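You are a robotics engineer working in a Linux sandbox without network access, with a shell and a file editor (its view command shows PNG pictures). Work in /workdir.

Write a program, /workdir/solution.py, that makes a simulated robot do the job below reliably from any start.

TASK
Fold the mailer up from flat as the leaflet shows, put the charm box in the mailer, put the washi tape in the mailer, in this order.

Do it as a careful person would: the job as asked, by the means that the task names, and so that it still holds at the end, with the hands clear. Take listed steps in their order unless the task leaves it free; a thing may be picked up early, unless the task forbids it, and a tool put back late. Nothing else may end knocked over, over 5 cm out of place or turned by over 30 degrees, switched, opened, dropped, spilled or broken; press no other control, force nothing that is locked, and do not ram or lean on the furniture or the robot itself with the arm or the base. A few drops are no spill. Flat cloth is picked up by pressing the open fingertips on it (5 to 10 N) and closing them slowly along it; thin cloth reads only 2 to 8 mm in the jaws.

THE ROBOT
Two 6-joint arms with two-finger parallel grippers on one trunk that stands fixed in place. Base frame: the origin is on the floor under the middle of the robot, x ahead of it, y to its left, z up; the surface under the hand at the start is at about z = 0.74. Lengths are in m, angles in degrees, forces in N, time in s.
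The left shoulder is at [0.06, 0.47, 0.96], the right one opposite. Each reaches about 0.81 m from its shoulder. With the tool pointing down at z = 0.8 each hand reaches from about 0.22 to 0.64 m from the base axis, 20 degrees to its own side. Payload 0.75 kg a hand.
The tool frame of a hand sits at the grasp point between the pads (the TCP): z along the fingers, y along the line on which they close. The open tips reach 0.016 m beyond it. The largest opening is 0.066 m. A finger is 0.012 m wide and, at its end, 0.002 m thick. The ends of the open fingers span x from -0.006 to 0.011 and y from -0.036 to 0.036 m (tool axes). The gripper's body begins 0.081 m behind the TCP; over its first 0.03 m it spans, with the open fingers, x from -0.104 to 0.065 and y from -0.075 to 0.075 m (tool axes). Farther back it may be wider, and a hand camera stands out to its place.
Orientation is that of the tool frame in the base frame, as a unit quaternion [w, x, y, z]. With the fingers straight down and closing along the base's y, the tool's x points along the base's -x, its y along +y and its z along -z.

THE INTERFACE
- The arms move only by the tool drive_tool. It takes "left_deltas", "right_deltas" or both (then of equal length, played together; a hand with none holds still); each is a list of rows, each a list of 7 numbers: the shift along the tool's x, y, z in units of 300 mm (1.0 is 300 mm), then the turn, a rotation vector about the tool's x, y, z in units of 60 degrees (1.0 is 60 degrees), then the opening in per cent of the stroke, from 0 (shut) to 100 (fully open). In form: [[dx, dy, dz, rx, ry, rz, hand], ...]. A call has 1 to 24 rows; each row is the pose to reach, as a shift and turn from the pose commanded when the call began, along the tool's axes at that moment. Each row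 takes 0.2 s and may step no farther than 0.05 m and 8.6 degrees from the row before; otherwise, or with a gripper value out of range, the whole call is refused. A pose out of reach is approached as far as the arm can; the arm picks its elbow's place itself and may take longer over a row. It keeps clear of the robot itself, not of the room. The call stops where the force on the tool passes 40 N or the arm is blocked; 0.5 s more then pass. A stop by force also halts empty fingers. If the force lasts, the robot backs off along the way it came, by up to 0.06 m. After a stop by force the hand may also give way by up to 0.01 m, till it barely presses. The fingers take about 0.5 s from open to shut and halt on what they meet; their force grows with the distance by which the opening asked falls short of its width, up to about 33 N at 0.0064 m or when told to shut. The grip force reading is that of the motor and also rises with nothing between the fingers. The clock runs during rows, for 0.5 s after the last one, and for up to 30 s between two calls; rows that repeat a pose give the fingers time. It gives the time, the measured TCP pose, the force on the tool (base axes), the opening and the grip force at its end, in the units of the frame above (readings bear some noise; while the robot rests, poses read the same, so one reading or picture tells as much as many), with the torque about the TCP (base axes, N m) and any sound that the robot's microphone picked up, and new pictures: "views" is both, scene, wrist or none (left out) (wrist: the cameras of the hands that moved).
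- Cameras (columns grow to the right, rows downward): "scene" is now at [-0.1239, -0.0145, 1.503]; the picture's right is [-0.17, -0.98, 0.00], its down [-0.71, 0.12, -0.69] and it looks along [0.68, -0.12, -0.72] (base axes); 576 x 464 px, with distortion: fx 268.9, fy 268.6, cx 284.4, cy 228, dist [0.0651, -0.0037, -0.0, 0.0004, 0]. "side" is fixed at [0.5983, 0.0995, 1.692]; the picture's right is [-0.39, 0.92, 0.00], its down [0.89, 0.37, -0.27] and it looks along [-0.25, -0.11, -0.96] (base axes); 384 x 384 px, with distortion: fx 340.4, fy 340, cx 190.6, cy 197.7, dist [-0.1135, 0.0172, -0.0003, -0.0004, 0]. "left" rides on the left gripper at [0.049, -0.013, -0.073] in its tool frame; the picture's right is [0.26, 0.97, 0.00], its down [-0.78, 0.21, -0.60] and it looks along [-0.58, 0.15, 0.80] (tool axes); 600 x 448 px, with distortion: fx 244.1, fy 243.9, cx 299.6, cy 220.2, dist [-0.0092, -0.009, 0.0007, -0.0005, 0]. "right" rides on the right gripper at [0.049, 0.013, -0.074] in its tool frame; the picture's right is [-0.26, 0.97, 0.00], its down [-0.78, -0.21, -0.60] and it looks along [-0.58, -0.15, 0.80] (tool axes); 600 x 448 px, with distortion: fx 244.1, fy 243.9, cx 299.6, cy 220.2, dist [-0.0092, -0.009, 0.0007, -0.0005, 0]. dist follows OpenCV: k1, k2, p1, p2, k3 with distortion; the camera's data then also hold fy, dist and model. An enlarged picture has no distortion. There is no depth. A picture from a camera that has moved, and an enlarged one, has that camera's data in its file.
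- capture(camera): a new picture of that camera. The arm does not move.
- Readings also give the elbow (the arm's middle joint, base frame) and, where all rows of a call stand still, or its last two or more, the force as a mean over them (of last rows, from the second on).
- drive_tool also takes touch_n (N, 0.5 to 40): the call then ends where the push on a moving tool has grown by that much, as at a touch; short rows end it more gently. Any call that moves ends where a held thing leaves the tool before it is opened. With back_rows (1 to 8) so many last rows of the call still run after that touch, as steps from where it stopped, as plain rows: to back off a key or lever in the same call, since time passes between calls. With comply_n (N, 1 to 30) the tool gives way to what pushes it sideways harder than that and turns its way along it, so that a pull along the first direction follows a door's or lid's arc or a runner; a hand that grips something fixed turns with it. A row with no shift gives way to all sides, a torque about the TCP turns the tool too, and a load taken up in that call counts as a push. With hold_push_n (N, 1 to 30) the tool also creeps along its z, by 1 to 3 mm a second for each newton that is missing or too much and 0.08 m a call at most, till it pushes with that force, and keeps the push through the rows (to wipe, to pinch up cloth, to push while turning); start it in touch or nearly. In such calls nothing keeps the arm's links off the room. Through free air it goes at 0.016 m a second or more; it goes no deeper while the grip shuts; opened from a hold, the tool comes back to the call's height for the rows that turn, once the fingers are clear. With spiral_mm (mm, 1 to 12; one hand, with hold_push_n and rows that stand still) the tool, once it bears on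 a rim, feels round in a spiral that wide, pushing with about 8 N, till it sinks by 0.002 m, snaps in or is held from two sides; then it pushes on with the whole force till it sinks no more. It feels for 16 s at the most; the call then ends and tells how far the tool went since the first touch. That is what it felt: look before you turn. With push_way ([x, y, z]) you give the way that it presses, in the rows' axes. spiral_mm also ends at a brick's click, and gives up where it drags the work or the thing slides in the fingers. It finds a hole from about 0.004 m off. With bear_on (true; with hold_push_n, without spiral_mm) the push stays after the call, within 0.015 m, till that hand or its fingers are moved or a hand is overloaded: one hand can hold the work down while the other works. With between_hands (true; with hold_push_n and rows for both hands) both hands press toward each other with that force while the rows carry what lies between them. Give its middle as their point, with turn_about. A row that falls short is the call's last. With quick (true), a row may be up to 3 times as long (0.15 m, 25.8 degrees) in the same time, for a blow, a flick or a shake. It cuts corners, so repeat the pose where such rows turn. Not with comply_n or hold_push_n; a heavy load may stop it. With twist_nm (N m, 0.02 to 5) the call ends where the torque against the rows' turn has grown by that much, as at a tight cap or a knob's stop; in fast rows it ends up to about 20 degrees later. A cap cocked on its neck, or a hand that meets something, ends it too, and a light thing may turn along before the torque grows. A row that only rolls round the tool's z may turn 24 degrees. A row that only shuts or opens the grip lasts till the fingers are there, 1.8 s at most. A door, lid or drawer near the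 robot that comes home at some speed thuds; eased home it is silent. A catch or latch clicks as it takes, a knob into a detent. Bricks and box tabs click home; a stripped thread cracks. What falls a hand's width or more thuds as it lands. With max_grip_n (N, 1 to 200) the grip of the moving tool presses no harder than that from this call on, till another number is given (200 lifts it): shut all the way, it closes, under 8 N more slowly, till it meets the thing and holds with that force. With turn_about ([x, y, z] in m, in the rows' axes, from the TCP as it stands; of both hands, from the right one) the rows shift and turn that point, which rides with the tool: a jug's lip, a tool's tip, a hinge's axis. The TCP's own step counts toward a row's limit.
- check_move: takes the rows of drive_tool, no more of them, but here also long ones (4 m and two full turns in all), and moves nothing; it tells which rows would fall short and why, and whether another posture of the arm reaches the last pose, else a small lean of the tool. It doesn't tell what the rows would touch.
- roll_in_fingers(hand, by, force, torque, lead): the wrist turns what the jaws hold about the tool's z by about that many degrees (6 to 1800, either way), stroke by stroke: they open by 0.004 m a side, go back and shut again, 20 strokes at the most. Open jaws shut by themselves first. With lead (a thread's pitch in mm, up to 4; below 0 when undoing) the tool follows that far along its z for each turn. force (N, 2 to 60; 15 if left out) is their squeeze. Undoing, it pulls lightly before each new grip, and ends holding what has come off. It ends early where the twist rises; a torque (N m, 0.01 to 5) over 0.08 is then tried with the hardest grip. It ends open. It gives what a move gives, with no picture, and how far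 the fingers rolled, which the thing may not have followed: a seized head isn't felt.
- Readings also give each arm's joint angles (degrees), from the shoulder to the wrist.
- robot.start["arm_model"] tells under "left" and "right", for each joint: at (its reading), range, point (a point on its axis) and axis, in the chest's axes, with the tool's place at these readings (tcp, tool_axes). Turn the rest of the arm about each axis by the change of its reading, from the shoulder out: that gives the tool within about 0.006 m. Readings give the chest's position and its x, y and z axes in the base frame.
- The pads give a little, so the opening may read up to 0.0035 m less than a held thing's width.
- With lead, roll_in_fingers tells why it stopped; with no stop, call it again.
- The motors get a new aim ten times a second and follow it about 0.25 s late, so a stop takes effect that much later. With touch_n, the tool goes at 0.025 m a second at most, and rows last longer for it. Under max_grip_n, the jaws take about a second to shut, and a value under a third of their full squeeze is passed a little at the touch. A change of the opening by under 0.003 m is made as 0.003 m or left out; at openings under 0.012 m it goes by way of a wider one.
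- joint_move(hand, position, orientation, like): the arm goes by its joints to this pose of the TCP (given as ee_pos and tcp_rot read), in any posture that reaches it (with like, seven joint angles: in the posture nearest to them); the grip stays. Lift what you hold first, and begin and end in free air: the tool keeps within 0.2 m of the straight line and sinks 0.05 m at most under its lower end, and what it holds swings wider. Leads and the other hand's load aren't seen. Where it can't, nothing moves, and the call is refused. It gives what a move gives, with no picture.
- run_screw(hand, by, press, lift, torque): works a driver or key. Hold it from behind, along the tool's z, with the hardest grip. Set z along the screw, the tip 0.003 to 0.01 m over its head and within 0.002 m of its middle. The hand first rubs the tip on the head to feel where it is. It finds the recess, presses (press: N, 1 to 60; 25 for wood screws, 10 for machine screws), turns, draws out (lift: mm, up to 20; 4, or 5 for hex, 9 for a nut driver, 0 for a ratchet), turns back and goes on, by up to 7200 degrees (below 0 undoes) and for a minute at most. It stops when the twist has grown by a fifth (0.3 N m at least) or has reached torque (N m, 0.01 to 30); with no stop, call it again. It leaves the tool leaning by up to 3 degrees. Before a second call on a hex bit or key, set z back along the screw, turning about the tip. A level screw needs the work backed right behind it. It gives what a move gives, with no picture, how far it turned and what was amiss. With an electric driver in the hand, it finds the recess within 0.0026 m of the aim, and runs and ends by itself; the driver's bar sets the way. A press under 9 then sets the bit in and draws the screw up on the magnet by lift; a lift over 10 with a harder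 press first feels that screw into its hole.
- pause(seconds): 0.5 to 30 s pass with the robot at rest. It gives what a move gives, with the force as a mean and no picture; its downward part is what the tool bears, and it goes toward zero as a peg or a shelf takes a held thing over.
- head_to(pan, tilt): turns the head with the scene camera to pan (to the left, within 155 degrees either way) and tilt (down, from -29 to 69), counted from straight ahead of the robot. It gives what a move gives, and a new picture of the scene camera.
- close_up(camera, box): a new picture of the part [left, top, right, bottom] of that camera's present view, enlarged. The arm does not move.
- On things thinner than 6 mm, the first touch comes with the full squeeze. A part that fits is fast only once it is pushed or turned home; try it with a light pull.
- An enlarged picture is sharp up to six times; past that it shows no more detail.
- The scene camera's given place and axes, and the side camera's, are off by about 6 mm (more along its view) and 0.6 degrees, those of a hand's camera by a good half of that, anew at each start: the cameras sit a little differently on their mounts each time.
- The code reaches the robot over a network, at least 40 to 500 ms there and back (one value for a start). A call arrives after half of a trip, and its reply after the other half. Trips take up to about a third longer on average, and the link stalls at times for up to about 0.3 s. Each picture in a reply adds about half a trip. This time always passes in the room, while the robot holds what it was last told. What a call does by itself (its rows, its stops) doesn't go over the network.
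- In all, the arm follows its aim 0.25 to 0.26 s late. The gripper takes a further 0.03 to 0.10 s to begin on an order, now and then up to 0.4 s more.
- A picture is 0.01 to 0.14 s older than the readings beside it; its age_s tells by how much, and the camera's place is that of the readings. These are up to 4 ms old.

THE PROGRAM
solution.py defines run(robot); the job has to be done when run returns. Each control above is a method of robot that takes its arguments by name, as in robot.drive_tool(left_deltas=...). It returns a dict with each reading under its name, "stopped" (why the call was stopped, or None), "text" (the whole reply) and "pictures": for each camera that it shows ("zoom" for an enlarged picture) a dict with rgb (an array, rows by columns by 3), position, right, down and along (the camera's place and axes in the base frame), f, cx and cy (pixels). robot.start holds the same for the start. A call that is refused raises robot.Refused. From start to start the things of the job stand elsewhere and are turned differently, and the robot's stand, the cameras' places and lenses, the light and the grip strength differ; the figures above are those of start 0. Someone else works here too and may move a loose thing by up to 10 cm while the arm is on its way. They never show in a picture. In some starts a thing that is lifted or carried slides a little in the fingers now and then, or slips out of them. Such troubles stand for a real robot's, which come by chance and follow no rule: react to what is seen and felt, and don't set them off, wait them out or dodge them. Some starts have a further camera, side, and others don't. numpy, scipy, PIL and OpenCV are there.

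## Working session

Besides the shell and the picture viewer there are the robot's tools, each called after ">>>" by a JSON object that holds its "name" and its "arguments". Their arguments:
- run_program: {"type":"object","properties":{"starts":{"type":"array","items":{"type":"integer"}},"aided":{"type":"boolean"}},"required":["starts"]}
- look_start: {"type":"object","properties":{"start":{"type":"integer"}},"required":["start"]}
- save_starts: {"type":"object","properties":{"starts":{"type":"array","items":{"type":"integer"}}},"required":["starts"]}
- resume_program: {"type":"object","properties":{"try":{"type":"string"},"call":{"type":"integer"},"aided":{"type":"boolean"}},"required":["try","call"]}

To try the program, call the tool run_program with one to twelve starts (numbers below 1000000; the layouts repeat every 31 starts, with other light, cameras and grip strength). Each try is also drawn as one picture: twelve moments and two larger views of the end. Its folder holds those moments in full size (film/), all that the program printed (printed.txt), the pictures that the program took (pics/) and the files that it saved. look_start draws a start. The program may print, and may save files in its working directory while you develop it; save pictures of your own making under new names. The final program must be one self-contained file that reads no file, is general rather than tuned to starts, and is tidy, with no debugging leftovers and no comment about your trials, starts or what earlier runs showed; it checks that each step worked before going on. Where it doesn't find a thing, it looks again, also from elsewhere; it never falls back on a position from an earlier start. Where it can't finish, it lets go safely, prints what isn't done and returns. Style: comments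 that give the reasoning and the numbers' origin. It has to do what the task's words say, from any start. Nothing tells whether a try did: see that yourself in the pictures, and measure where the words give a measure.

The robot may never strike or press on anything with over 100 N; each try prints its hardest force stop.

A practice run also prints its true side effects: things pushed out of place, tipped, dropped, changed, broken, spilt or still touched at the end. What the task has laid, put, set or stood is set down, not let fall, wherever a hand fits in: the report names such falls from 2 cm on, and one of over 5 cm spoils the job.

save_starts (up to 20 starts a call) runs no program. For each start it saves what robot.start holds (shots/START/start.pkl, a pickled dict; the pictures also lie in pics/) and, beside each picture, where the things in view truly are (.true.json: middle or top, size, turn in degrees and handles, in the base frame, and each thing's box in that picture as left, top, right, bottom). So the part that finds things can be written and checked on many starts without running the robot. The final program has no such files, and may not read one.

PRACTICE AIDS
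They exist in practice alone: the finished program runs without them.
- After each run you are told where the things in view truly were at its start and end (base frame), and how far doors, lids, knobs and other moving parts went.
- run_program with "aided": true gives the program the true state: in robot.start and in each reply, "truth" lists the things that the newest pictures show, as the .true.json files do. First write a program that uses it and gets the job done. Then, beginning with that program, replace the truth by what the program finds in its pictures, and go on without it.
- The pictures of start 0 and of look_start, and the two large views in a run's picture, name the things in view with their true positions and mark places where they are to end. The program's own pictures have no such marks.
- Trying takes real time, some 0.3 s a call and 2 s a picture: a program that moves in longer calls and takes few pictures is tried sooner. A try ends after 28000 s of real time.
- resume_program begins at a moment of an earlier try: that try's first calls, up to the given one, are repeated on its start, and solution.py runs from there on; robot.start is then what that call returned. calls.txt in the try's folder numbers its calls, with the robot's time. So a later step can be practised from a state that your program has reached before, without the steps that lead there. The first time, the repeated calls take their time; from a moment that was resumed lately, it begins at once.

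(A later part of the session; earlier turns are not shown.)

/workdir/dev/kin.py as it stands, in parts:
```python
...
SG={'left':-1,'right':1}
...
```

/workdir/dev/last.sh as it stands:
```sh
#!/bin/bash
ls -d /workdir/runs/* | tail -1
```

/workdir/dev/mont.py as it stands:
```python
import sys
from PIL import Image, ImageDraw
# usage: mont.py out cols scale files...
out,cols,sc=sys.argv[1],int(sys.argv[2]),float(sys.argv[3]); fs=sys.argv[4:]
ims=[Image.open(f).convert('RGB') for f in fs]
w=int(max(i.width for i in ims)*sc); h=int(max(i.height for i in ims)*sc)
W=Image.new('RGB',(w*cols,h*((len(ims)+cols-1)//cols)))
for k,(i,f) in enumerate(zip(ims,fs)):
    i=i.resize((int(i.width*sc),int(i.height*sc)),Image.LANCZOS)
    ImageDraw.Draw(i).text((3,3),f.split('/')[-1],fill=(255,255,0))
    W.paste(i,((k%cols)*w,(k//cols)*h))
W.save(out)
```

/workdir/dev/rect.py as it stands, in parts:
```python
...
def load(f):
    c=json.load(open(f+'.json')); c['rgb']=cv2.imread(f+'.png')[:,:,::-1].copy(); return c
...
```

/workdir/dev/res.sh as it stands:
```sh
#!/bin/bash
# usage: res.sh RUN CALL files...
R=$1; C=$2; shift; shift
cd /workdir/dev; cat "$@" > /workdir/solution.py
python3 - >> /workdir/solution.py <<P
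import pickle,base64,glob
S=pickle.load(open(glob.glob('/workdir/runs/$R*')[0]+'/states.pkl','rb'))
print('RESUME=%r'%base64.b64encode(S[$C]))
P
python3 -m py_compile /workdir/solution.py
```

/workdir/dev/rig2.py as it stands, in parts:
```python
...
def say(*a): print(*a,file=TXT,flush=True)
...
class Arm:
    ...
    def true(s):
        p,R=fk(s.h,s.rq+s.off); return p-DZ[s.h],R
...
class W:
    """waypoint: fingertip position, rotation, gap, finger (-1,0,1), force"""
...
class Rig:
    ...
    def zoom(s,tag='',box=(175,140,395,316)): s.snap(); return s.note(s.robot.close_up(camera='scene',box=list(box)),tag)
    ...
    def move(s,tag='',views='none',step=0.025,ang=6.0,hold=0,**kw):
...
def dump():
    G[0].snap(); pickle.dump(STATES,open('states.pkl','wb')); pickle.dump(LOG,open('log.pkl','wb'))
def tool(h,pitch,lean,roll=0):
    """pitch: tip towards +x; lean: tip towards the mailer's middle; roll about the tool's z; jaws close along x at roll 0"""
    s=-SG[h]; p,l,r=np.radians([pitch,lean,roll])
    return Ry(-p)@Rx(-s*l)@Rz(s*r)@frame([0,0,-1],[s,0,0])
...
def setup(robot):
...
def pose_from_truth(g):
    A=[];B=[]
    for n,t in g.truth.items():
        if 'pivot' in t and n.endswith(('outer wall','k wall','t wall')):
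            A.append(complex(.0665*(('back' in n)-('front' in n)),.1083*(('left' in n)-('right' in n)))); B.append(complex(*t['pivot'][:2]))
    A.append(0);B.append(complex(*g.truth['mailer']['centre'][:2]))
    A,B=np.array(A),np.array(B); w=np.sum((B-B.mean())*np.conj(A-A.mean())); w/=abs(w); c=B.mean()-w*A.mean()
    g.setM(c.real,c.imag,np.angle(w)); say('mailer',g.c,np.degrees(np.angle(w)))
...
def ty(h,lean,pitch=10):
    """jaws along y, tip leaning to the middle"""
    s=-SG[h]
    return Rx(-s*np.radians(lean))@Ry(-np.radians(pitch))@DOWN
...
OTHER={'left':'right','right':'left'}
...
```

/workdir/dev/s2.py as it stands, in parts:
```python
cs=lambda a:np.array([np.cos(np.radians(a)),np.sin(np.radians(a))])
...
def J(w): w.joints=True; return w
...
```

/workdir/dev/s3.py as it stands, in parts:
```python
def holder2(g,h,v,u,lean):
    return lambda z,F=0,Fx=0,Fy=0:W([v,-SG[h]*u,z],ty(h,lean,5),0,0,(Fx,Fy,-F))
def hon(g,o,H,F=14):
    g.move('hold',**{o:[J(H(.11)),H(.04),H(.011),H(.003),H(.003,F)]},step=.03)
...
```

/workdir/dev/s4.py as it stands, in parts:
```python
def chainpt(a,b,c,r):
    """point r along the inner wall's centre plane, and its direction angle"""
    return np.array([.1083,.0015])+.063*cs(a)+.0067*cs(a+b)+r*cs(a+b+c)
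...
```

View /workdir/pics/m.png

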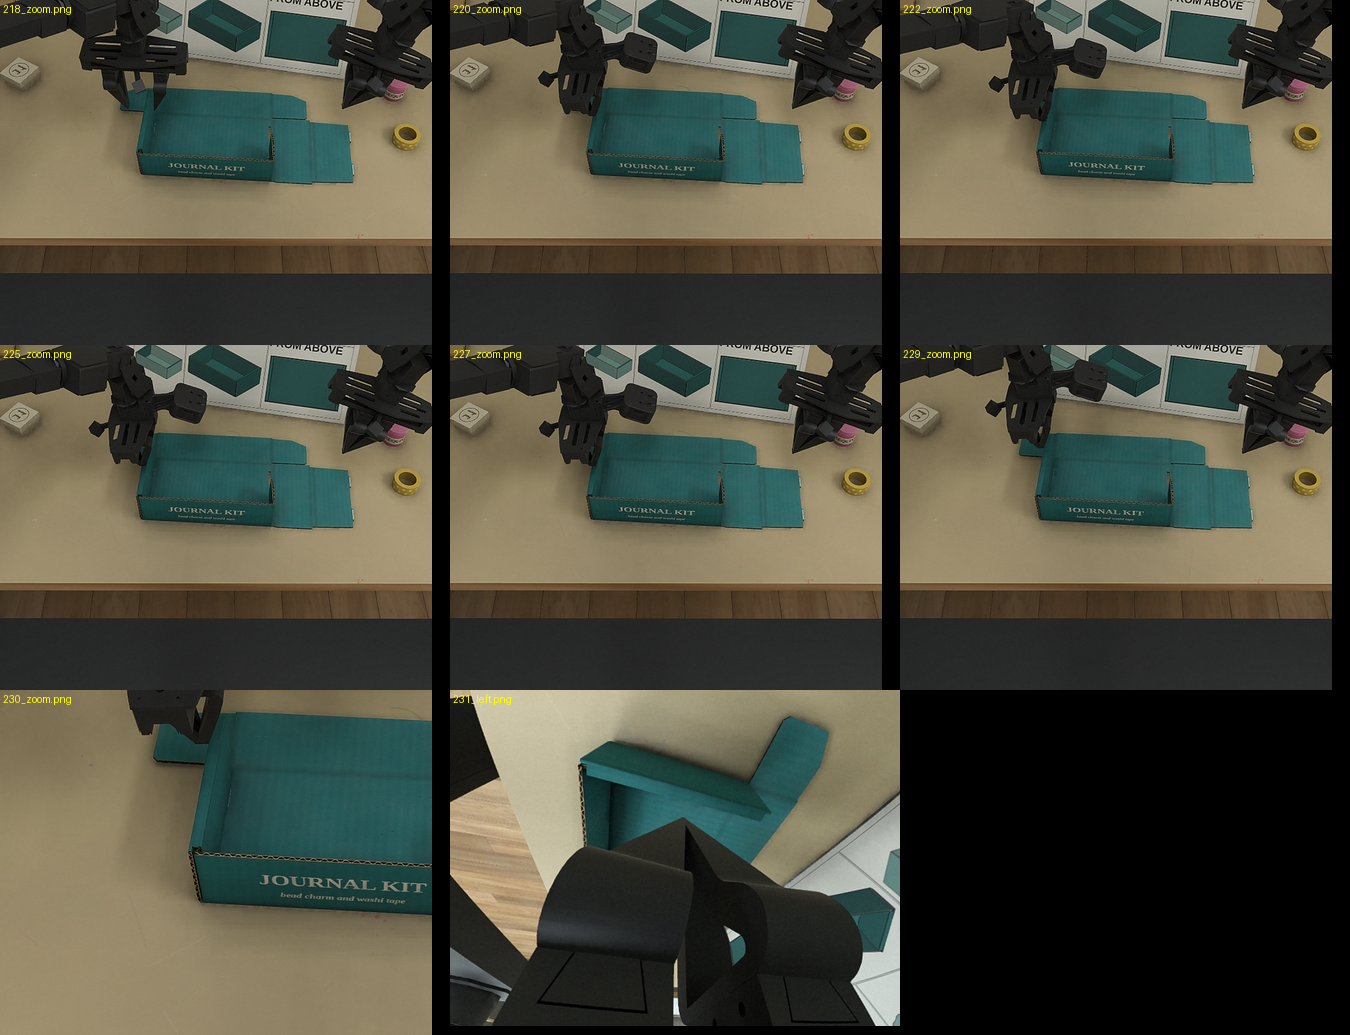

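```bash
cd /workdir; cat dev/lay.py; ls shots shots/3 shots/3/pics; python3 - <<'E'
import json,glob
for n in range(20):
    T={}
    for f in glob.glob(f'/workdir/shots/{n}/pics/*.true.json'):
        d=json.load(open(f)); d=d if isinstance(d,list) else d.get('things',d)
        for t in d: T[t['name']]=t
    print(n,*[(k[:5],T[k]['centre'][:2],T[k].get('yaw')) for k in T if not k.startswith('mailer ')], len(glob.glob(f'/workdir/shots/{n}/pics/*side.png')))
E
python3 dev/mont.py pics/m.png 4 0.6 shots/{0..15}/pics/*scene.png
```

```text
import sys,pickle,numpy as np,cv2
sys.path.insert(0,'/workdir/dev')
def proj(c,P):
    R=np.array([c['right'],c['down'],c['along']]);X=(P-np.array(c['position']))@R.T
    x=X[...,:2]/X[...,2:]; d=c.get('dist',[0]*5); r2=(x**2).sum(-1,keepdims=True)
    x=x*(1+d[0]*r2+d[1]*r2*r2)
    return x*[c['f'],c.get('fy',c['f'])]+[c['cx'],c['cy']]
ims=[]
for i in range(20):
    s=pickle.load(open(f'shots/{i}/start.pkl','rb')); c=s['pictures']['side']
    xs=np.arange(.75,.15,-.003); ys=np.arange(.55,-.55,-.003)
    P=np.stack([*np.meshgrid(xs,ys,indexing='ij'),np.full((len(xs),len(ys)),.74)],-1)
    uv=proj(c,P).astype(np.float32); im=cv2.remap(np.ascontiguousarray(c['rgb'][...,::-1]),uv[...,0],uv[...,1],cv2.INTER_LINEAR)
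    for x in (.3,.44,.6): cv2.line(im,(0,int((.75-x)/.003)),(400,int((.75-x)/.003)),(0,0,255),1)
    cv2.putText(im,str(i),(3,15),0,.5,(0,255,255),1); ims.append(im)
cv2.imwrite('/tmp/m.png',np.vstack([np.hstack(ims[k:k+4]) for k in range(0,20,4)]))
shots:
0
1
10
11
12
13
14
15
16
17
18
19
2
3
4
5
6
7
8
9

shots/3:
pics
start.pkl

shots/3/pics:
000_left.json
000_left.png
000_left.true.json
000_right.json
000_right.png
000_right.true.json
000_scene.json
000_scene.png
000_scene.true.json
000_side.json
000_side.png
000_side.true.json
0 ('maile', [0.406, 0.003], -105.0) ('charm', [0.522, 0.284], 86.0) ('washi', [0.509, -0.24], 11.0) ('sequi', [0.58, -0.28], -90.0) 1
1 ('maile', [0.393, 0.08], -123.0) ('charm', [0.369, 0.342], 58.0) ('washi', [0.318, -0.252], 15.0) 1
2 ('maile', [0.482, -0.019], -91.0) ('charm', [0.616, 0.357], 58.0) ('washi', [0.471, -0.331], 118.0) ('sequi', [0.58, -0.33], -90.0) 1
3 ('maile', [0.448, -0.043], -94.0) ('charm', [0.389, 0.324], 138.0) ('washi', [0.384, -0.335], -81.0) ('sequi', [0.53, -0.33], -90.0) 1
4 ('maile', [0.459, -0.025], -95.0) ('charm', [0.36, 0.286], 15.0) ('washi', [0.398, -0.37], -54.0) ('sequi', [0.53, -0.38], -90.0) 1
5 ('maile', [0.423, 0.023], -113.0) ('charm', [0.454, 0.321], -153.0) ('washi', [0.354, -0.337], -90.0) 1
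6 ('maile', [0.413, 0.034], -118.0) ('charm', [0.317, 0.338], 29.0) ('washi', [0.318, -0.324], 140.0) 1
7 ('maile', [0.391, 0.027], -96.0) ('charm', [0.479, 0.331], -153.0) ('washi', [0.432, -0.339], -108.0) 1
8 ('maile', [0.42, 0.023], -121.0) ('charm', [0.496, 0.397], 73.0) ('washi', [0.586, -0.406], -17.0) ('sequi', [0.53, -0.33], -90.0) 1
9 ('maile', [0.437, 0.065], 100.0) ('charm', [0.306, 0.335], -137.0) ('washi', [0.309, -0.369], 48.0) ('sequi', [0.53, -0.28], -90.0) 1
10 ('maile', [0.45, -0.025], 114.0) ('charm', [0.397, 0.365], 79.0) ('washi', [0.443, -0.398], -177.0) ('sequi', [0.48, -0.33], -90.0) 1
11 ('maile', [0.458, 0.046], -88.0) ('charm', [0.49, 0.357], 105.0) ('washi', [0.357, -0.288], 28.0) ('sequi', [0.58, -0.33], -90.0) 1
12 ('maile', [0.502, -0.005], -87.0) ('charm', [0.454, 0.301], 13.0) ('washi', [0.364, -0.311], 78.0) ('leafl', [0.744, 0.072], -83.0) 1
13 ('maile', [0.424, -0.043], 68.0) ('charm', [0.568, 0.291], -97.0) ('washi', [0.574, -0.233], -2.0) 1
14 ('maile', [0.472, -0.123], -85.0) ('charm', [0.513, 0.286], 176.0) ('washi', [0.453, -0.456], -133.0) ('sequi', [0.58, -0.48], -90.0) 1
15 ('maile', [0.397, -0.009], -119.0) ('charm', [0.522, 0.401], -15.0) ('washi', [0.49, -0.261], -30.0) ('sequi', [0.48, -0.33], -90.0) 1
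16 ('maile', [0.435, 0.02], -98.0) ('charm', [0.473, 0.343], -111.0) ('washi', [0.467, -0.343], 113.0) ('sequi', [0.58, -0.33], -90.0) 1
17 ('maile', [0.413, -0.034], 123.0) ('charm', [0.519, 0.447], 13.0) ('washi', [0.303, -0.252], -127.0) 1
18 ('maile', [0.438, -0.069], -99.0) ('charm', [0.339, 0.344], 156.0) ('washi', [0.288, -0.312], -137.0) ('sequi', [0.53, -0.38], -90.0) 1
19 ('maile', [0.494, 0.045], -109.0) ('charm', [0.569, 0.351], -127.0) ('washi', [0.508, -0.32], 159.0) 1
```

View /workdir/pics/m.png

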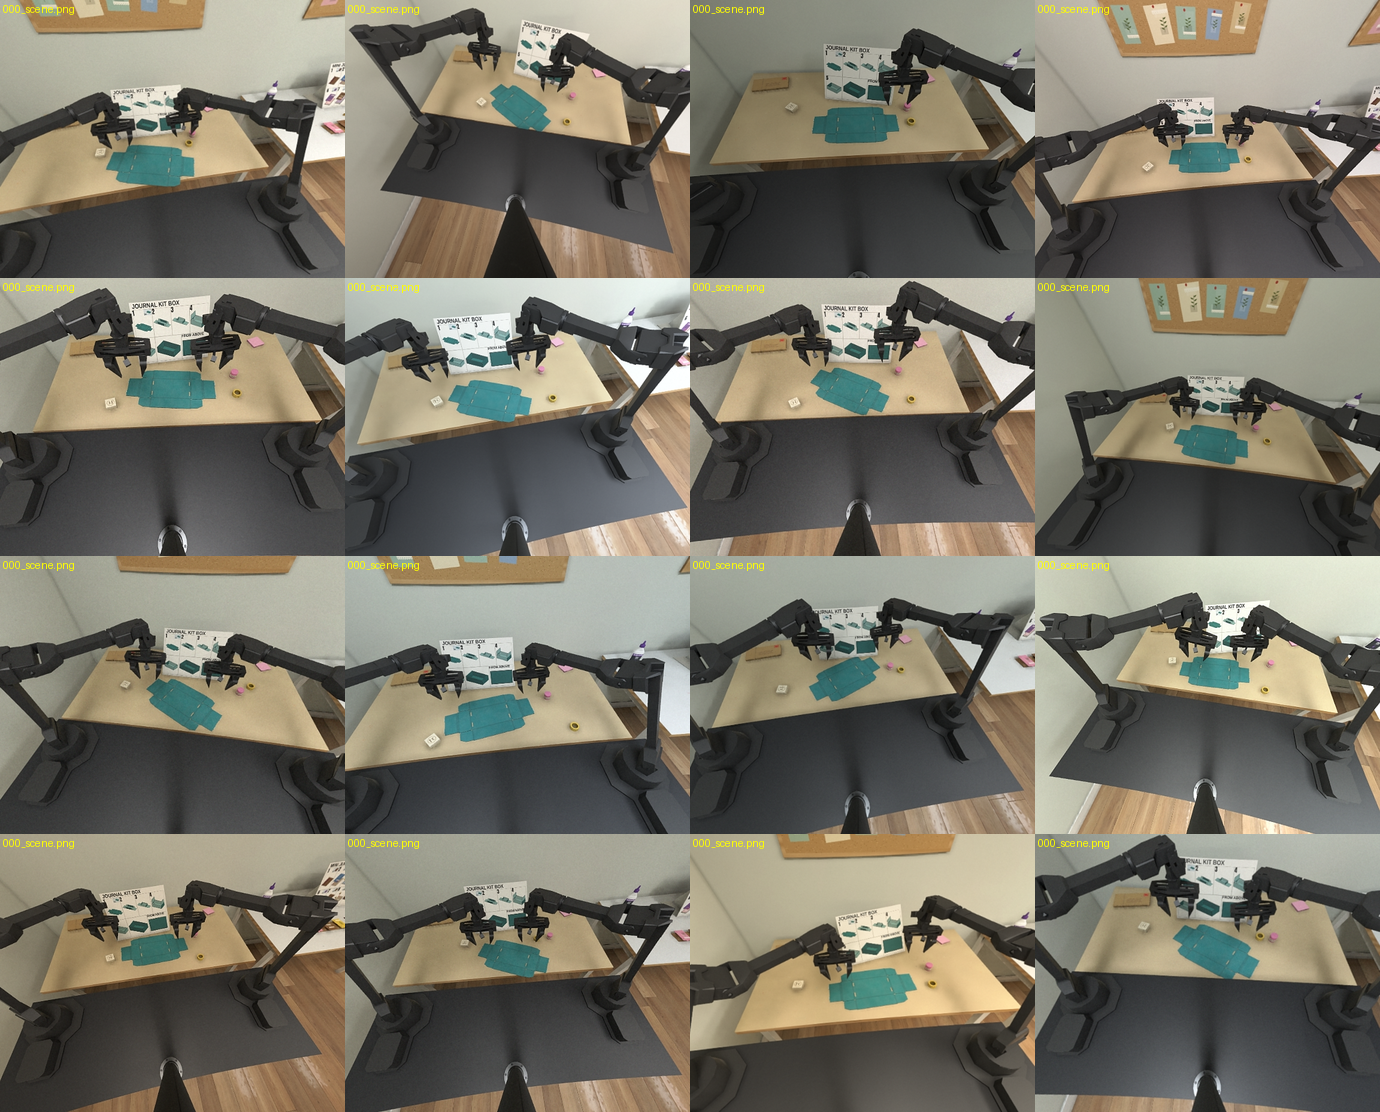

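```bash
cd /workdir; python3 dev/lay.py; cp /tmp/m.png pics/m.png; python3 - <<'E'
import pickle
for n in range(20):
    s=pickle.load(open(f'/workdir/shots/{n}/start.pkl','rb')); c=s['pictures']['scene']; l=s['pictures']['left']
    print(n,c['position'],c['f'],c['rgb'].shape,s['head pan, tilt'],'| wrist',l['f'],l['rgb'].shape, s['left_ee_pos'],s['chest position'])
E
```

```text
0 [-0.1239 -0.0145  1.503 ] 268.9 (464, 576, 3) [-9.9, 46.3] | wrist 244.1 (448, 600, 3) [0.3341, 0.1161, 1.0153] [-0.0001, 0.0002, 0.9602]
1 [-0.1494  0.0108  1.4752] 207.7 (464, 576, 3) [10.6, 68.3] | wrist 244.1 (448, 600, 3) [0.4291, 0.2624, 0.9897] [0.0001, 0.0001, 0.96]
2 [-0.1321 -0.0044  1.4903] 284.1 (464, 576, 3) [-3.4, 55.4] | wrist 244.1 (448, 600, 3) [0.3285, 0.7127, 0.9938] [0.0001, 0.0001, 0.96]
3 [-0.1218 -0.0078  1.5051] 224.4 (464, 576, 3) [-5.3, 44.9] | wrist 244.1 (448, 600, 3) [0.334, 0.1159, 1.0187] [-0.0, -0.0002, 0.9602]
4 [-0.1376 -0.0032  1.4844] 282.1 (464, 576, 3) [-2.7, 60.1] | wrist 244.1 (448, 600, 3) [0.2655, 0.1169, 1.0723] [0.0, 0.0, 0.9602]
5 [-0.1382 -0.0132  1.4849] 258.9 (464, 576, 3) [-10.9, 59.6] | wrist 244.1 (448, 600, 3) [0.3869, 0.2167, 1.007] [0.0001, -0.0, 0.9601]
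6 [-0.141  -0.0028  1.4812] 248.8 (464, 576, 3) [-2.5, 62.8] | wrist 244.1 (448, 600, 3) [0.3851, 0.1605, 0.9804] [-0.0002, 0.0001, 0.9599]
7 [-0.121   0.0095  1.5067] 222.1 (464, 576, 3) [6.3, 43.8] | wrist 244.1 (448, 600, 3) [0.3836, 0.1633, 0.981] [-0.0, -0.0, 0.9601]
8 [-0.1282  0.0099  1.4958] 252.0 (464, 576, 3) [7.2, 51.3] | wrist 244.1 (448, 600, 3) [0.3128, 0.1649, 1.0517] [-0.0001, 0.0001, 0.96]
9 [-0.1232 -0.0091  1.503 ] 277.2 (464, 576, 3) [-6.3, 46.3] | wrist 244.1 (448, 600, 3) [0.3632, 0.2075, 1.0004] [-0.0001, 0.0001, 0.96]
10 [-0.1365 -0.0118  1.4865] 230.7 (464, 576, 3) [-9.6, 58.4] | wrist 244.1 (448, 600, 3) [0.3412, 0.0902, 1.0407] [-0.0001, -0.0, 0.9602]
11 [-0.138   0.0118  1.4849] 221.2 (464, 576, 3) [9.7, 59.7] | wrist 244.1 (448, 600, 3) [0.2643, 0.12, 1.0695] [-0.0002, -0.0001, 0.9601]
12 [-0.1381 -0.012   1.4848] 216.0 (464, 576, 3) [-9.8, 59.7] | wrist 244.1 (448, 600, 3) [0.3996, 0.2102, 0.9865] [-0.0, -0.0002, 0.96]
13 [-0.1365 -0.0079  1.4858] 224.7 (464, 576, 3) [-6.5, 58.9] | wrist 244.1 (448, 600, 3) [0.3362, 0.1097, 1.0001] [-0.0002, 0.0001, 0.9598]
14 [-0.1233 -0.0068  1.5024] 286.1 (464, 576, 3) [-4.7, 46.7] | wrist 244.1 (448, 600, 3) [0.3502, 0.0448, 0.9913] [0.0001, 0.0001, 0.96]
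15 [-0.1393  0.004   1.4828] 275.5 (464, 576, 3) [3.4, 61.4] | wrist 244.1 (448, 600, 3) [0.3271, 0.135, 1.056] [-0.0, 0.0001, 0.9599]
16 [-0.1187  0.0074  1.5105] 257.5 (464, 576, 3) [4.8, 41.3] | wrist 244.1 (448, 600, 3) [0.3243, 0.1411, 1.0406] [-0.0002, -0.0001, 0.9599]
17 [-0.1243 -0.0036  1.5007] 252.4 (464, 576, 3) [-2.5, 47.9] | wrist 244.1 (448, 600, 3) [0.4046, 0.2374, 0.9829] [0.0002, 0.0001, 0.9599]
18 [-0.1428  0.0056  1.4798] 245.5 (464, 576, 3) [5.0, 64.0] | wrist 244.1 (448, 600, 3) [0.2783, 0.0809, 1.047] [0.0001, 0.0001, 0.96]
19 [-0.1257 -0.0156  1.5007] 216.4 (464, 576, 3) [-10.9, 47.8] | wrist 244.1 (448, 600, 3) [0.3766, 0.1795, 0.9805] [0.0001, 0.0, 0.9602]
```

View /workdir/pics/m.png

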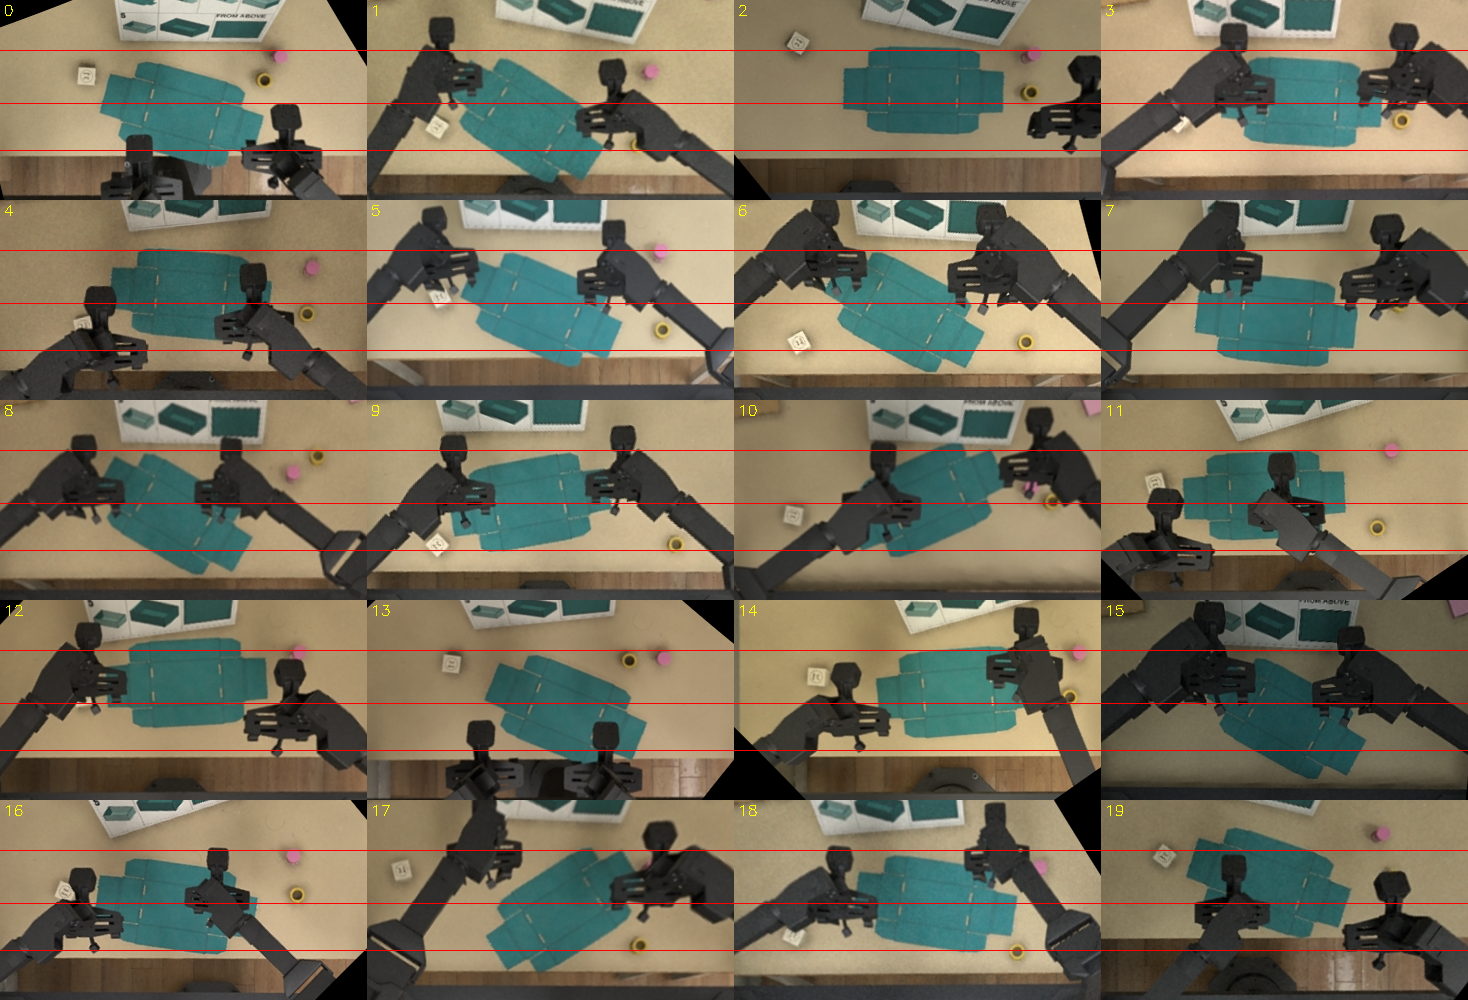

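```bash
cd /workdir/dev; grep -n "#14[3-6]" ../runs/035_start2/log.txt | cut -c1-200; cat > s5.py <<'E'
def flap(g,h,H,N=4.5,lean=25,want=4.5):
    o=OTHER[h]; s=-SG[h]
    def P(t,d=0,z=0,N=0,Fz=0):
        u,zz=chainpt(t,t,t*.8,.058+d)
        return W([0,s*u,zz-.0015+z],ty(h,lean,0),.034,s,(0,-s*N,-Fz))
    g.move('above',**{h:[J(P(0,.009,.1)),P(0,.009,.04),P(0,.009,.008),P(0,.009),P(0,.009,Fz=1)]},step=.02)
    r=g.move('push',**{h:[P(0,Fz=1),P(0,N=N,Fz=2)],o:[H(.003,14),H(.003,14,0,s*N*.5)]},step=.005)
    for i in range(4):
        f=r[h+'_gripper_force']; say('N',N,'reading',f)
        if f>=want-.5: break
        N+=min(2,(want-f)*.9)
        r=g.move('push',**{h:[P(0,N=N,Fz=2)],o:[H(.003,14,0,s*N*.5)]},step=.005)
    g.zoom()
    for A in ((0,.7,1.4,2,3,4,5.5,7),(9,11,13,16,19,22,25,28)):
        g.move('lift',**{h:[P(a,N=N*min(1,1.2-a/28)) for a in A],o:[H(.003,14,0,s*N*.5*min(1,1.2-a/28)) for a in A]},step=.01,hold=1)
        g.zoom()
    g.move('rel',**{h:[P(20,.006),P(14,.015),P(14,.03,.04)],o:[H(.003,14)]*3},step=.025); g.zoom()
def roll(g,h,H):
    o=OTHER[h]; s=-SG[h]
    def P(a,psi,r,lean,gap,T=0):
        b=min(psi*.85,97) if a==90 else psi/2
        d=a+psi; n=cs(d-90); u,z=chainpt(a,b,psi-b,r)+.0015*n
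        return W([0,s*u,z],ty(h,lean,0),gap,-s,(0,-s*T*n[0],-T*n[1]))
    T=lambda u,z,lean=35:W([0,s*u,z],ty(h,lean,0),0,-s)
    g.move('under',**{h:[T(.25,.06),T(.25,.012),T(.215,.012)]},step=.02)
    g.move('raise',**{h:[P(a,p,.035,35,0,1.2) for a,p in ((20,20),(35,20),(50,20),(65,20),(80,20),(90,25))]},step=.02); g.zoom()
    g.move('roll',**{h:[P(90,50,.04,30,.04,3),P(90,75,.045,25,.05,3),P(90,100,.049,18,.06,1)]},step=.012); g.zoom()
    g.move('hup',**{o:[H(.003),H(.09),J(W([0,-s*.2,.13],ty(o,20,0)))]},step=.03); g.zoom()
    g.move('roll',**{h:[P(90,p,.05,lean,gap) for p,lean,gap in ((120,10,.054),(140,2,.043),(155,0,.032))]},step=.012,hold=1); g.zoom()
    K=lambda z,gap,cg,lean=0,u=.104:W([0,s*u,z],ty(h,lean,0),gap,0,cgap=cg)
    for cg in (.013,.009,.006):
        g.move('pinch',**{h:[K(.017,.01,cg)]},step=.01,hold=2); g.zoom()
    g.move('open',**{h:[K(.017,.03,.03),K(.017,.04,.04),K(.1,.04,.04)]},step=.03); g.zoom()
def seat(g,h):
    s=-SG[h]; pose_from_truth(g)
    def T(z,F=0,u=.1045,v=0): return W([v,s*u,z],tool(h,0,5),0,0,(0,0,-F))
    g.move('above',**{h:[J(T(.1)),T(.075)]},step=.02)
    g.move('press',**{h:[T(.066,4)]},step=.004,hold=2); g.zoom()
    g.move('up',**{h:[T(.1)]},step=.02); g.zoom()
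E
cat > e30.py <<'E'
def run(robot):
    g=setup(robot)
    try:
        for h in ('left','right'):
            o=OTHER[h]; H=holder2(g,o,0,.045,14); pose_from_truth(g)
            g.move('park',**{h:[J(W([0,-SG[h]*.24,.13],ty(h,25,0)))]},step=.04)
            hon(g,o,H)
            flap(g,h,H); roll(g,h,H); seat(g,h)
    finally: dump()
E
./res.sh 035 146 kin.py rig2.py s2.py s3.py s4.py s5.py e30.py
```

```text
50:#143 open r t=259.8 tip=[ -25 -126  102] err=[ 0 -1  2] rot=0.2 F=[-0.6, 0.2, -3.3] gap=65.7/0 q1=23 q4=42 
51:   #144  truth [0.425, 0.009, 0.741] -84.0 0 BW=85 FW=80 LBE=93 LFE=94 LWT=1 RBE=94 RFE=94
52:#145 hup l t=262.8 tip=[-1 61 99] err=[-1  1 -1] rot=0.3 F=[-0.1, 0.5, -3.5] gap=0.0/23 q1=35 q4=59 
53:   #146  truth [0.425, 0.009, 0.741] -84.0 0 BW=85 FW=80 LBE=93 LFE=94 LWT=1 RBE=94 RFE=94
```

>>> {"name": "resume_program", "arguments": {"try": "035_start2", "call": 146, "aided": true}}

```text
start 2: the program ran to its end; ended at 390 s after 73 calls; force stops 0; side effects: none; picture: runs/040_start2/film.png
truly, at the start (base frame, m): mailer middle [0.482, -0.019, 0.741], turned -91.0 degrees; charm box middle [0.616, 0.357, 0.753], turned 58.0 degrees; mailer inside top [0.486, -0.019, 0.743], turned -91.0 degrees; washi tape middle [0.471, -0.331, 0.75], turned 118.0 degrees; mailer right front ear middle [0.382, -0.151, 0.741], turned to 0.0 degrees (shut 90.0, open 0.0); mailer right outer wall middle [0.479, -0.159, 0.741], turned to 0.0 degrees (shut 90.0, open 0.0); mailer right wall top middle [0.478, -0.193, 0.741], turned to 0.0 degrees (shut 90.0, open 0.0); mailer front wall middle [0.384, -0.016, 0.741], turned to 0.0 degrees (shut 90.0, open 0.0); mailer right inner wall middle [0.477, -0.228, 0.741], turned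 to 0.0 degrees (shut 90.0, open 0.0); mailer right back ear middle [0.576, -0.156, 0.741], turned to 0.0 degrees (shut 90.0, open 0.0); sequin pot middle [0.58, -0.33, 0.759], turned -90.0 degrees; mailer left front ear middle [0.389, 0.119, 0.741], turned to 0.0 degrees (shut 90.0, open 0.0); mailer back wall middle [0.581, -0.021, 0.741], turned to 0.0 degrees (shut 90.0, open 0.0)
truly, at the end (base frame, m): mailer middle [0.424, 0.008, 0.741], turned -84.0 degrees; charm box middle [0.616, 0.357, 0.753], turned 58.0 degrees; mailer inside top [0.428, 0.009, 0.743], turned -84.0 degrees; washi tape middle [0.471, -0.331, 0.75], turned 118.0 degrees; mailer right inner wall middle [0.437, -0.116, 0.808], turned to 64.4 degrees (shut 90.0, open 0.0); mailer right wall top middle [0.44, -0.143, 0.79], turned to 42.3 degrees (shut 90.0, open 0.0); mailer right outer wall middle [0.438, -0.121, 0.764], turned to 45.4 degrees (shut 90.0, open 0.0); mailer right back ear middle [0.475, -0.092, 0.775], turned to 89.0 degrees (shut 90.0, open 0.0); mailer right front ear middle [0.394, -0.105, 0.776], turned to 81.7 degrees (shut 90.0, open 0.0); mailer left wall top middle [0.407, 0.158, 0.792], turned to 40.9 degrees (shut 90.0, open 0.0); mailer left inner wall middle [0.41, 0.131, 0.809], turned to 63.6 degrees (shut 90.0, open 0.0); mailer left outer wall middle [0.409, 0.137, 0.765], turned to 47.7 degrees (shut 90.0, open 0.0); mailer left front ear middle [0.371, 0.11, 0.776], turned to 87.2 degrees (shut 90.0, open 0.0); mailer left back ear middle [0.452, 0.117, 0.775], turned to 89.3 degrees (shut 90.0, open 0.0); mailer back wall middle [0.493, 0.016, 0.773], turned to 83.8 degrees (shut 90.0, open 0.0); mailer front wall middle [0.353, 0.001, 0.773], turned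 to 81.2 degrees (shut 90.0, open 0.0)
truly, parts that move: mailer right front ear turns from 90 (shut) to 0 (open) degrees: 0 at the start, 0 to 98 on the way, 81.7 at the end; mailer right outer wall turns from 90 (shut) to 0 (open) degrees: 0 at the start, 0 to 91.3 on the way, 45.4 at the end; mailer right wall top turns from 90 (shut) to 0 (open) degrees: 0 at the start, 0 to 74 on the way, 42.3 at the end; mailer front wall turns from 90 (shut) to 0 (open) degrees: 0 at the start, 0 to 83.6 on the way, 81.2 at the end; mailer right inner wall turns from 90 (shut) to 0 (open) degrees: 0 at the start, 0 to 110.8 on the way, 64.4 at the end; mailer right back ear turns from 90 (shut) to 0 (open) degrees: 0 at the start, 0 to 100.9 on the way, 89 at the end; mailer left front ear turns from 90 (shut) to 0 (open) degrees: 0 at the start, 0 to 98.3 on the way, 87.2 at the end; mailer back wall turns from 90 (shut) to 0 (open) degrees: 0 at the start, 0 to 84.6 on the way, 83.8 at the end
```

```bash
cd /workdir; cat $(dev/last.sh)/log.txt | cut -c1-170 | sed 's/ q1=.*q4=[0-9]*//'
```

```text
mailer [0.425  0.0094 0.74  ] 6.400554843869237
#147 park l t=265.8 tip=[  0 241 131] err=[0 1 1] rot=0.2 F=[5.7, -2.5, -1.1] gap=0.0/23 
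#149 hold r t=273.0 tip=[ -1 -45   2] err=[-1  0 -1] rot=0.7 F=[1.9, 3.5, 17.6] gap=0.0/22 
#150 above l t=275.6 tip=[ -2 247  -1] err=[-2  2 -1] rot=0.3 F=[-2.4, 0.7, 7.3] gap=33.4/0 
#151 push l t=277.4 tip=[  2 240  -1] err=[ 2  4 -1] rot=1.1 F=[-5.4, 8.3, 6.9] gap=35.0/3 
#151 push r t=277.4 tip=[ -1 -46   2] err=[-1 -1 -1] rot=0.9 F=[1.3, -0.8, 17.9] gap=0.0/23 
N 4.5 reading 2.6
#152 push l t=278.5 tip=[  2 239  -1] err=[ 2  3 -1] rot=1.6 F=[-4.8, 11.3, 5.9] gap=35.7/5 
#152 push r t=278.5 tip=[ -1 -46   1] err=[-1 -1 -2] rot=0.2 F=[0.2, -3.6, 19.6] gap=0.0/23 
N 6.21 reading 4.9
   #153  truth [0.425, 0.009, 0.741] -84.0 0 BW=85 FW=80 LBE=93 LFE=94 LWT=1 RBE=94 RFE=94
#154 lift l t=281.9 tip=[ -3 223  32] err=[-3 -9  4] rot=1.5 F=[-0.2, 0.1, -4.2] gap=34.2/0 
#154 lift r t=281.9 tip=[ -1 -46   1] err=[-1 -1 -2] rot=0.3 F=[0.8, -3.9, 20.6] gap=0.0/23 
   #155  truth [0.425, 0.009, 0.741] -84.0 0 BW=85 FW=80 LBE=93 LFE=94 LIW=7 LOW=14 LWT=8 RBE=94 RFE=94
#156 lift l t=286.1 tip=[  0 179  93] err=[0 0 1] rot=0.5 F=[-4.9, 4.0, 0.3] gap=34.2/1 
#156 lift r t=286.1 tip=[ -1 -46   1] err=[-1 -1 -2] rot=0.3 F=[-0.3, -0.7, 18.1] gap=0.0/22 
   #157  truth [0.425, 0.009, 0.741] -84.0 0 BW=85 FW=80 LBE=93 LFE=94 LIW=7 LOW=48 LWT=8 RBE=93 RFE=94
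#158 rel l t=289.0 tip=[  2 243 115] err=[2 0 1] rot=0.3 F=[-0.2, -0.3, -4.1] gap=33.8/0 
#158 rel r t=289.0 tip=[ -1 -46   1] err=[-1 -1 -2] rot=0.7 F=[-0.8, -1.0, 19.0] gap=0.0/23 
   #159  truth [0.425, 0.009, 0.741] -84.0 0 BW=85 FW=80 LBE=93 LFE=94 LIW=1 LOW=20 LWT=1 RBE=93 RFE=94
#160 under l t=292.2 tip=[  4 224  11] err=[ 4  9 -1] rot=1.2 F=[-4.6, 5.6, 2.7] gap=0.0/23 
#161 raise l t=295.5 tip=[  3  94 102] err=[ 3  1 -1] rot=0.6 F=[-3.9, 5.0, 1.7] gap=0.0/22 
   #162  truth [0.425, 0.008, 0.741] -84.0 0 BW=84 FW=80 LBE=99 LFE=94 LIW=10 LOW=91 LWT=12 RBE=93 RFE=94
#163 roll l t=298.4 tip=[ 0 54 61] err=[0 1 3] rot=0.4 F=[-5.3, 4.6, 4.5] gap=60.4/1 
   #164  truth [0.425, 0.008, 0.741] -84.0 0 BW=84 FW=81 LBE=99 LFE=98 LIW=24 LOW=91 LWT=72 RBE=93 RFE=93
#165 hup r t=302.5 tip=[   0 -201  130] err=[ 0 -1  0] rot=0.2 F=[5.6, 3.4, -1.5] gap=0.0/22 
   #166  truth [0.425, 0.008, 0.741] -84.0 0 BW=84 FW=82 LBE=99 LFE=98 LIW=24 LOW=91 LWT=73 RBE=93 RFE=93
#167 roll l t=305.2 tip=[ 0 78 23] err=[ 0 -1  4] rot=0.5 F=[-5.5, 4.5, 2.5] gap=31.9/1 
   #168  truth [0.426, 0.009, 0.741] -83.0 0 BW=84 FW=83 LBE=90 LFE=89 LIW=80 LOW=88 LWT=73 RBE=93 RFE=93
   resumed after stopped in row 3 (left hand): 
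#170 pinch l t=309.0 tip=[  0 102  20] err=[ 0 -2  3] rot=1.0 F=[1.7, -2.3, -0.3] gap=13.3/1 
   #171  truth [0.425, 0.009, 0.741] -83.0 0 BW=84 FW=83 LBE=90 LFE=90 LIW=107 LOW=90 LWT=68 RBE=93 RFE=93
#172 pinch l t=311.7 tip=[  0 104  20] err=[0 0 3] rot=0.8 F=[0.3, -0.8, 0.2] gap=13.3/1 
   #173  truth [0.425, 0.008, 0.742] -83.0 0 BW=84 FW=84 LBE=90 LFE=90 LIW=111 LOW=90 LWT=69 RBE=93 RFE=93
#174 pinch l t=314.0 tip=[  0 104  20] err=[0 0 3] rot=0.7 F=[-0.5, 0.5, 0.0] gap=8.4/19 
   #175  truth [0.425, 0.009, 0.742] -84.0 0 BW=84 FW=84 LBE=90 LFE=90 LIW=111 LOW=90 LWT=69 RBE=93 RFE=93
#176 open l t=317.3 tip=[ -2 107  97] err=[-2  3 -3] rot=0.6 F=[-1.7, 1.0, -3.2] gap=40.3/1 
   #177  truth [0.425, 0.004, 0.741] -83.0 0 BW=84 FW=82 LBE=89 LFE=87 LIW=65 LOW=52 LWT=41 RBE=92 RFE=92 RIW=1 RWT=1
mailer [0.4248 0.0036 0.74  ] 6.5916099350311885
#178 above l t=322.1 tip=[ -2 105  74] err=[-2  1 -1] rot=0.2 F=[1.7, -1.1, 1.8] gap=0.0/22 
#179 press l t=324.0 tip=[ -3 106  67] err=[-3  1  1] rot=0.4 F=[-4.8, 2.9, 10.8] gap=0.0/23 
   #180  truth [0.425, 0.004, 0.741] -83.0 0 BW=84 FW=82 LBE=89 LFE=89 LIW=72 LOW=50 LWT=45 RBE=92 RFE=92 RIW=1 RWT=1
#181 up l t=326.0 tip=[  1 104  99] err=[ 1  0 -1] rot=0.5 F=[0.1, 0.1, -3.2] gap=0.0/23 
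   #182  truth [0.425, 0.004, 0.741] -83.0 0 BW=84 FW=81 LBE=89 LFE=87 LIW=65 LOW=49 LWT=42 RBE=92 RFE=92 RIW=1 RWT=1
mailer [0.425  0.0036 0.74  ] 6.400554843869238
#183 park r t=327.9 tip=[   1 -242  130] err=[ 1 -2  0] rot=0.3 F=[5.8, 2.6, -1.8] gap=0.0/23 
#185 hold l t=334.8 tip=[-2 46  2] err=[-2  1 -1] rot=0.4 F=[1.8, -0.9, 20.0] gap=0.0/22 
#186 above r t=337.5 tip=[  -1 -246    0] err=[-1 -1  0] rot=0.1 F=[-3.8, -2.6, 10.6] gap=33.8/0 
#187 push l t=339.2 tip=[-2 46  2] err=[-2  1 -1] rot=0.6 F=[2.0, 1.0, 20.7] gap=0.0/22 
#187 push r t=339.2 tip=[   2 -238    0] err=[ 2 -2  0] rot=1.9 F=[-2.9, -6.9, 7.3] gap=34.6/2 
N 4.5 reading 1.6
#188 push l t=340.3 tip=[-2 46  2] err=[-2  1 -1] rot=0.5 F=[0.3, 4.2, 22.1] gap=0.0/23 
#188 push r t=340.3 tip=[   3 -237    0] err=[ 3 -1  0] rot=2.1 F=[-3.2, -11.3, 7.2] gap=35.3/4 
N 6.5 reading 3.6
#189 push l t=341.5 tip=[-1 46  2] err=[-1  1 -1] rot=0.7 F=[1.1, 3.8, 25.4] gap=0.0/22 
#189 push r t=341.5 tip=[   3 -237    0] err=[ 3 -1  0] rot=2.6 F=[-3.3, -13.1, 7.3] gap=35.7/5 
N 7.31 reading 4.9
   #190  truth [0.425, 0.004, 0.741] -83.0 0 BW=84 FW=81 LBE=89 LFE=87 LIW=66 LOW=49 LWT=42 RBE=92 RFE=92 RIW=1 RWT=1
#191 lift l t=344.8 tip=[-2 46  2] err=[-2  1 -1] rot=0.7 F=[-0.4, 4.5, 24.5] gap=0.0/23 
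#191 lift r t=344.8 tip=[  -3 -215   30] err=[-3 17  1] rot=2.9 F=[0.2, -1.9, -5.0] gap=34.2/1 
   #192  truth [0.425, 0.004, 0.741] -83.0 0 BW=84 FW=81 LBE=89 LFE=87 LIW=66 LOW=49 LWT=42 RBE=92 RFE=92 RIW=7 ROW=16 RWT=8
#193 lift l t=349.1 tip=[-2 46  2] err=[-2  1 -1] rot=0.6 F=[1.9, -1.1, 21.6] gap=0.0/23 
#193 lift r t=349.1 tip=[   0 -178   92] err=[0 1 0] rot=0.7 F=[-2.0, -2.5, -3.9] gap=34.2/1 
   #194  truth [0.425, 0.004, 0.741] -83.0 0 BW=84 FW=81 LBE=89 LFE=87 LIW=66 LOW=49 LWT=42 RBE=92 RFE=92 RIW=6 ROW=48 RWT=7
#195 rel l t=352.0 tip=[-2 46  2] err=[-2  1 -1] rot=0.3 F=[0.0, 0.9, 20.3] gap=0.0/23 
#195 rel r t=352.0 tip=[  -1 -245  112] err=[-1 -1 -2] rot=0.4 F=[-0.5, 0.6, -3.7] gap=33.8/0 
   #196  truth [0.425, 0.004, 0.741] -83.0 0 BW=84 FW=81 LBE=89 LFE=87 LIW=66 LOW=49 LWT=42 RBE=92 RFE=92 RIW=1 ROW=20 RWT=1
#197 under r t=355.3 tip=[   2 -221    8] err=[ 2 -6 -4] rot=1.0 F=[-5.4, -4.3, 2.4] gap=0.0/22 
#198 raise r t=358.6 tip=[  2 -96 102] err=[ 2 -3 -2] rot=0.5 F=[-4.8, -6.4, 2.2] gap=0.0/23 
   #199  truth [0.425, 0.004, 0.741] -83.0 0 BW=84 FW=81 LBE=89 LFE=87 LIW=66 LOW=49 LWT=42 RBE=97 RFE=94 RIW=9 ROW=91 RWT=11
#200 roll r t=361.5 tip=[  1 -55  59] err=[ 1 -2  1] rot=0.5 F=[-5.7, -4.9, 4.2] gap=60.4/0 
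   #201  truth [0.425, 0.004, 0.741] -83.0 0 BW=84 FW=82 LBE=89 LFE=87 LIW=66 LOW=49 LWT=42 RBE=101 RFE=98 RIW=26 ROW=91 RWT=73
#202 hup l t=365.7 tip=[  0 198 131] err=[ 0 -2  1] rot=0.3 F=[5.5, -3.0, -1.4] gap=0.0/23 
   #203  truth [0.425, 0.004, 0.741] -83.0 0 BW=84 FW=82 LBE=89 LFE=87 LIW=64 LOW=49 LWT=42 RBE=100 RFE=98 RIW=26 ROW=91 RWT=74
#204 roll r t=368.3 tip=[  1 -77  22] err=[1 2 3] rot=0.5 F=[-4.8, -4.2, 2.6] gap=31.9/1 
   #205  truth [0.427, 0.005, 0.741] -84.0 0 BW=84 FW=83 LBE=89 LFE=87 LIW=64 LOW=48 LWT=41 RBE=90 RFE=89 RIW=79 ROW=88 RWT=74
   resumed after stopped in row 3 (right hand):
#207 pinch r t=372.5 tip=[   0 -103   20] err=[0 1 3] rot=0.5 F=[1.1, 1.4, -0.4] gap=12.5/1 
   #208  truth [0.424, 0.004, 0.742] -83.0 0 BW=84 FW=84 LBE=89 LFE=87 LIW=64 LOW=48 LWT=41 RBE=90 RFE=90 RIW=107 ROW=90 RWT=69
#209 pinch r t=375.6 tip=[   0 -104   20] err=[0 0 3] rot=0.5 F=[0.8, -0.8, -0.3] gap=9.1/3 
   #210  truth [0.424, 0.004, 0.742] -83.0 0 BW=84 FW=84 LBE=89 LFE=87 LIW=64 LOW=48 LWT=41 RBE=90 RFE=90 RIW=111 ROW=90 RWT=69
#211 pinch r t=377.7 tip=[   0 -104   20] err=[0 0 3] rot=0.8 F=[2.5, 2.8, 0.8] gap=8.4/18 
   #212  truth [0.424, 0.004, 0.742] -83.0 0 BW=84 FW=84 LBE=89 LFE=87 LIW=64 LOW=48 LWT=41 RBE=90 RFE=90 RIW=111 ROW=90 RWT=69
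#213 open r t=380.8 tip=[  -1 -104   97] err=[-1  0 -3] rot=0.5 F=[-1.0, -0.3, -2.6] gap=40.3/1 
   #214  truth [0.426, -0.013, 0.763] -84.0 12 BW=84 FW=83 LBE=89 LFE=87 LIW=64 LOW=48 LWT=41 RBE=89 RFE=87 RIW=71 ROW=78 RWT=45
mailer [ 0.426  -0.0134  0.74  ] 6.48747551816424
#215 above r t=385.8 tip=[   0 -102   73] err=[ 0  2 -2] rot=0.1 F=[1.2, 1.4, 2.0] gap=0.0/22 
#216 press r t=387.7 tip=[  -1 -106   62] err=[-1 -2 -4] rot=0.5 F=[-0.6, 0.2, 8.2] gap=0.0/22 
   #217  truth [0.424, 0.008, 0.741] -83.0 0 BW=84 FW=82 LBE=89 LFE=87 LIW=64 LOW=48 LWT=41 RBE=89 RFE=83 RIW=70 ROW=47 RWT=46
#218 up r t=389.6 tip=[   2 -105   98] err=[ 2 -1 -2] rot=0.2 F=[0.1, -0.4, -2.7] gap=0.0/23 
   #219  truth [0.424, 0.008, 0.741] -84.0 0 BW=84 FW=81 LBE=89 LFE=87 LIW=64 LOW=48 LWT=41 RBE=89 RFE=82 RIW=64 ROW=45 RWT=42
```

```bash
cd /workdir/dev; cat > e31.py <<'E'
def run(robot):
    g=setup(robot); h='right'; s=-1
    K=lambda z,gap,cg,lean=0,u=.104:W([0,s*u,z],ty(h,lean,0),gap,0,cgap=cg)
    try:
        for z in (.014,.010,.006):
            g.move('slide',**{h:[K(z,.01,.009)]},step=.002,hold=2); g.zoom()
        g.move('open',**{h:[K(.014,.016,.016)]},step=.03,hold=2); g.zoom()
        g.move('open',**{h:[K(.014,.04,.04),K(.017,.04,.04),K(.1,.04,.04)]},step=.03); g.zoom()
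    finally: dump()
E
./res.sh 040 209 kin.py rig2.py s2.py s3.py s4.py s5.py e31.py
```

```text
(no output)
```

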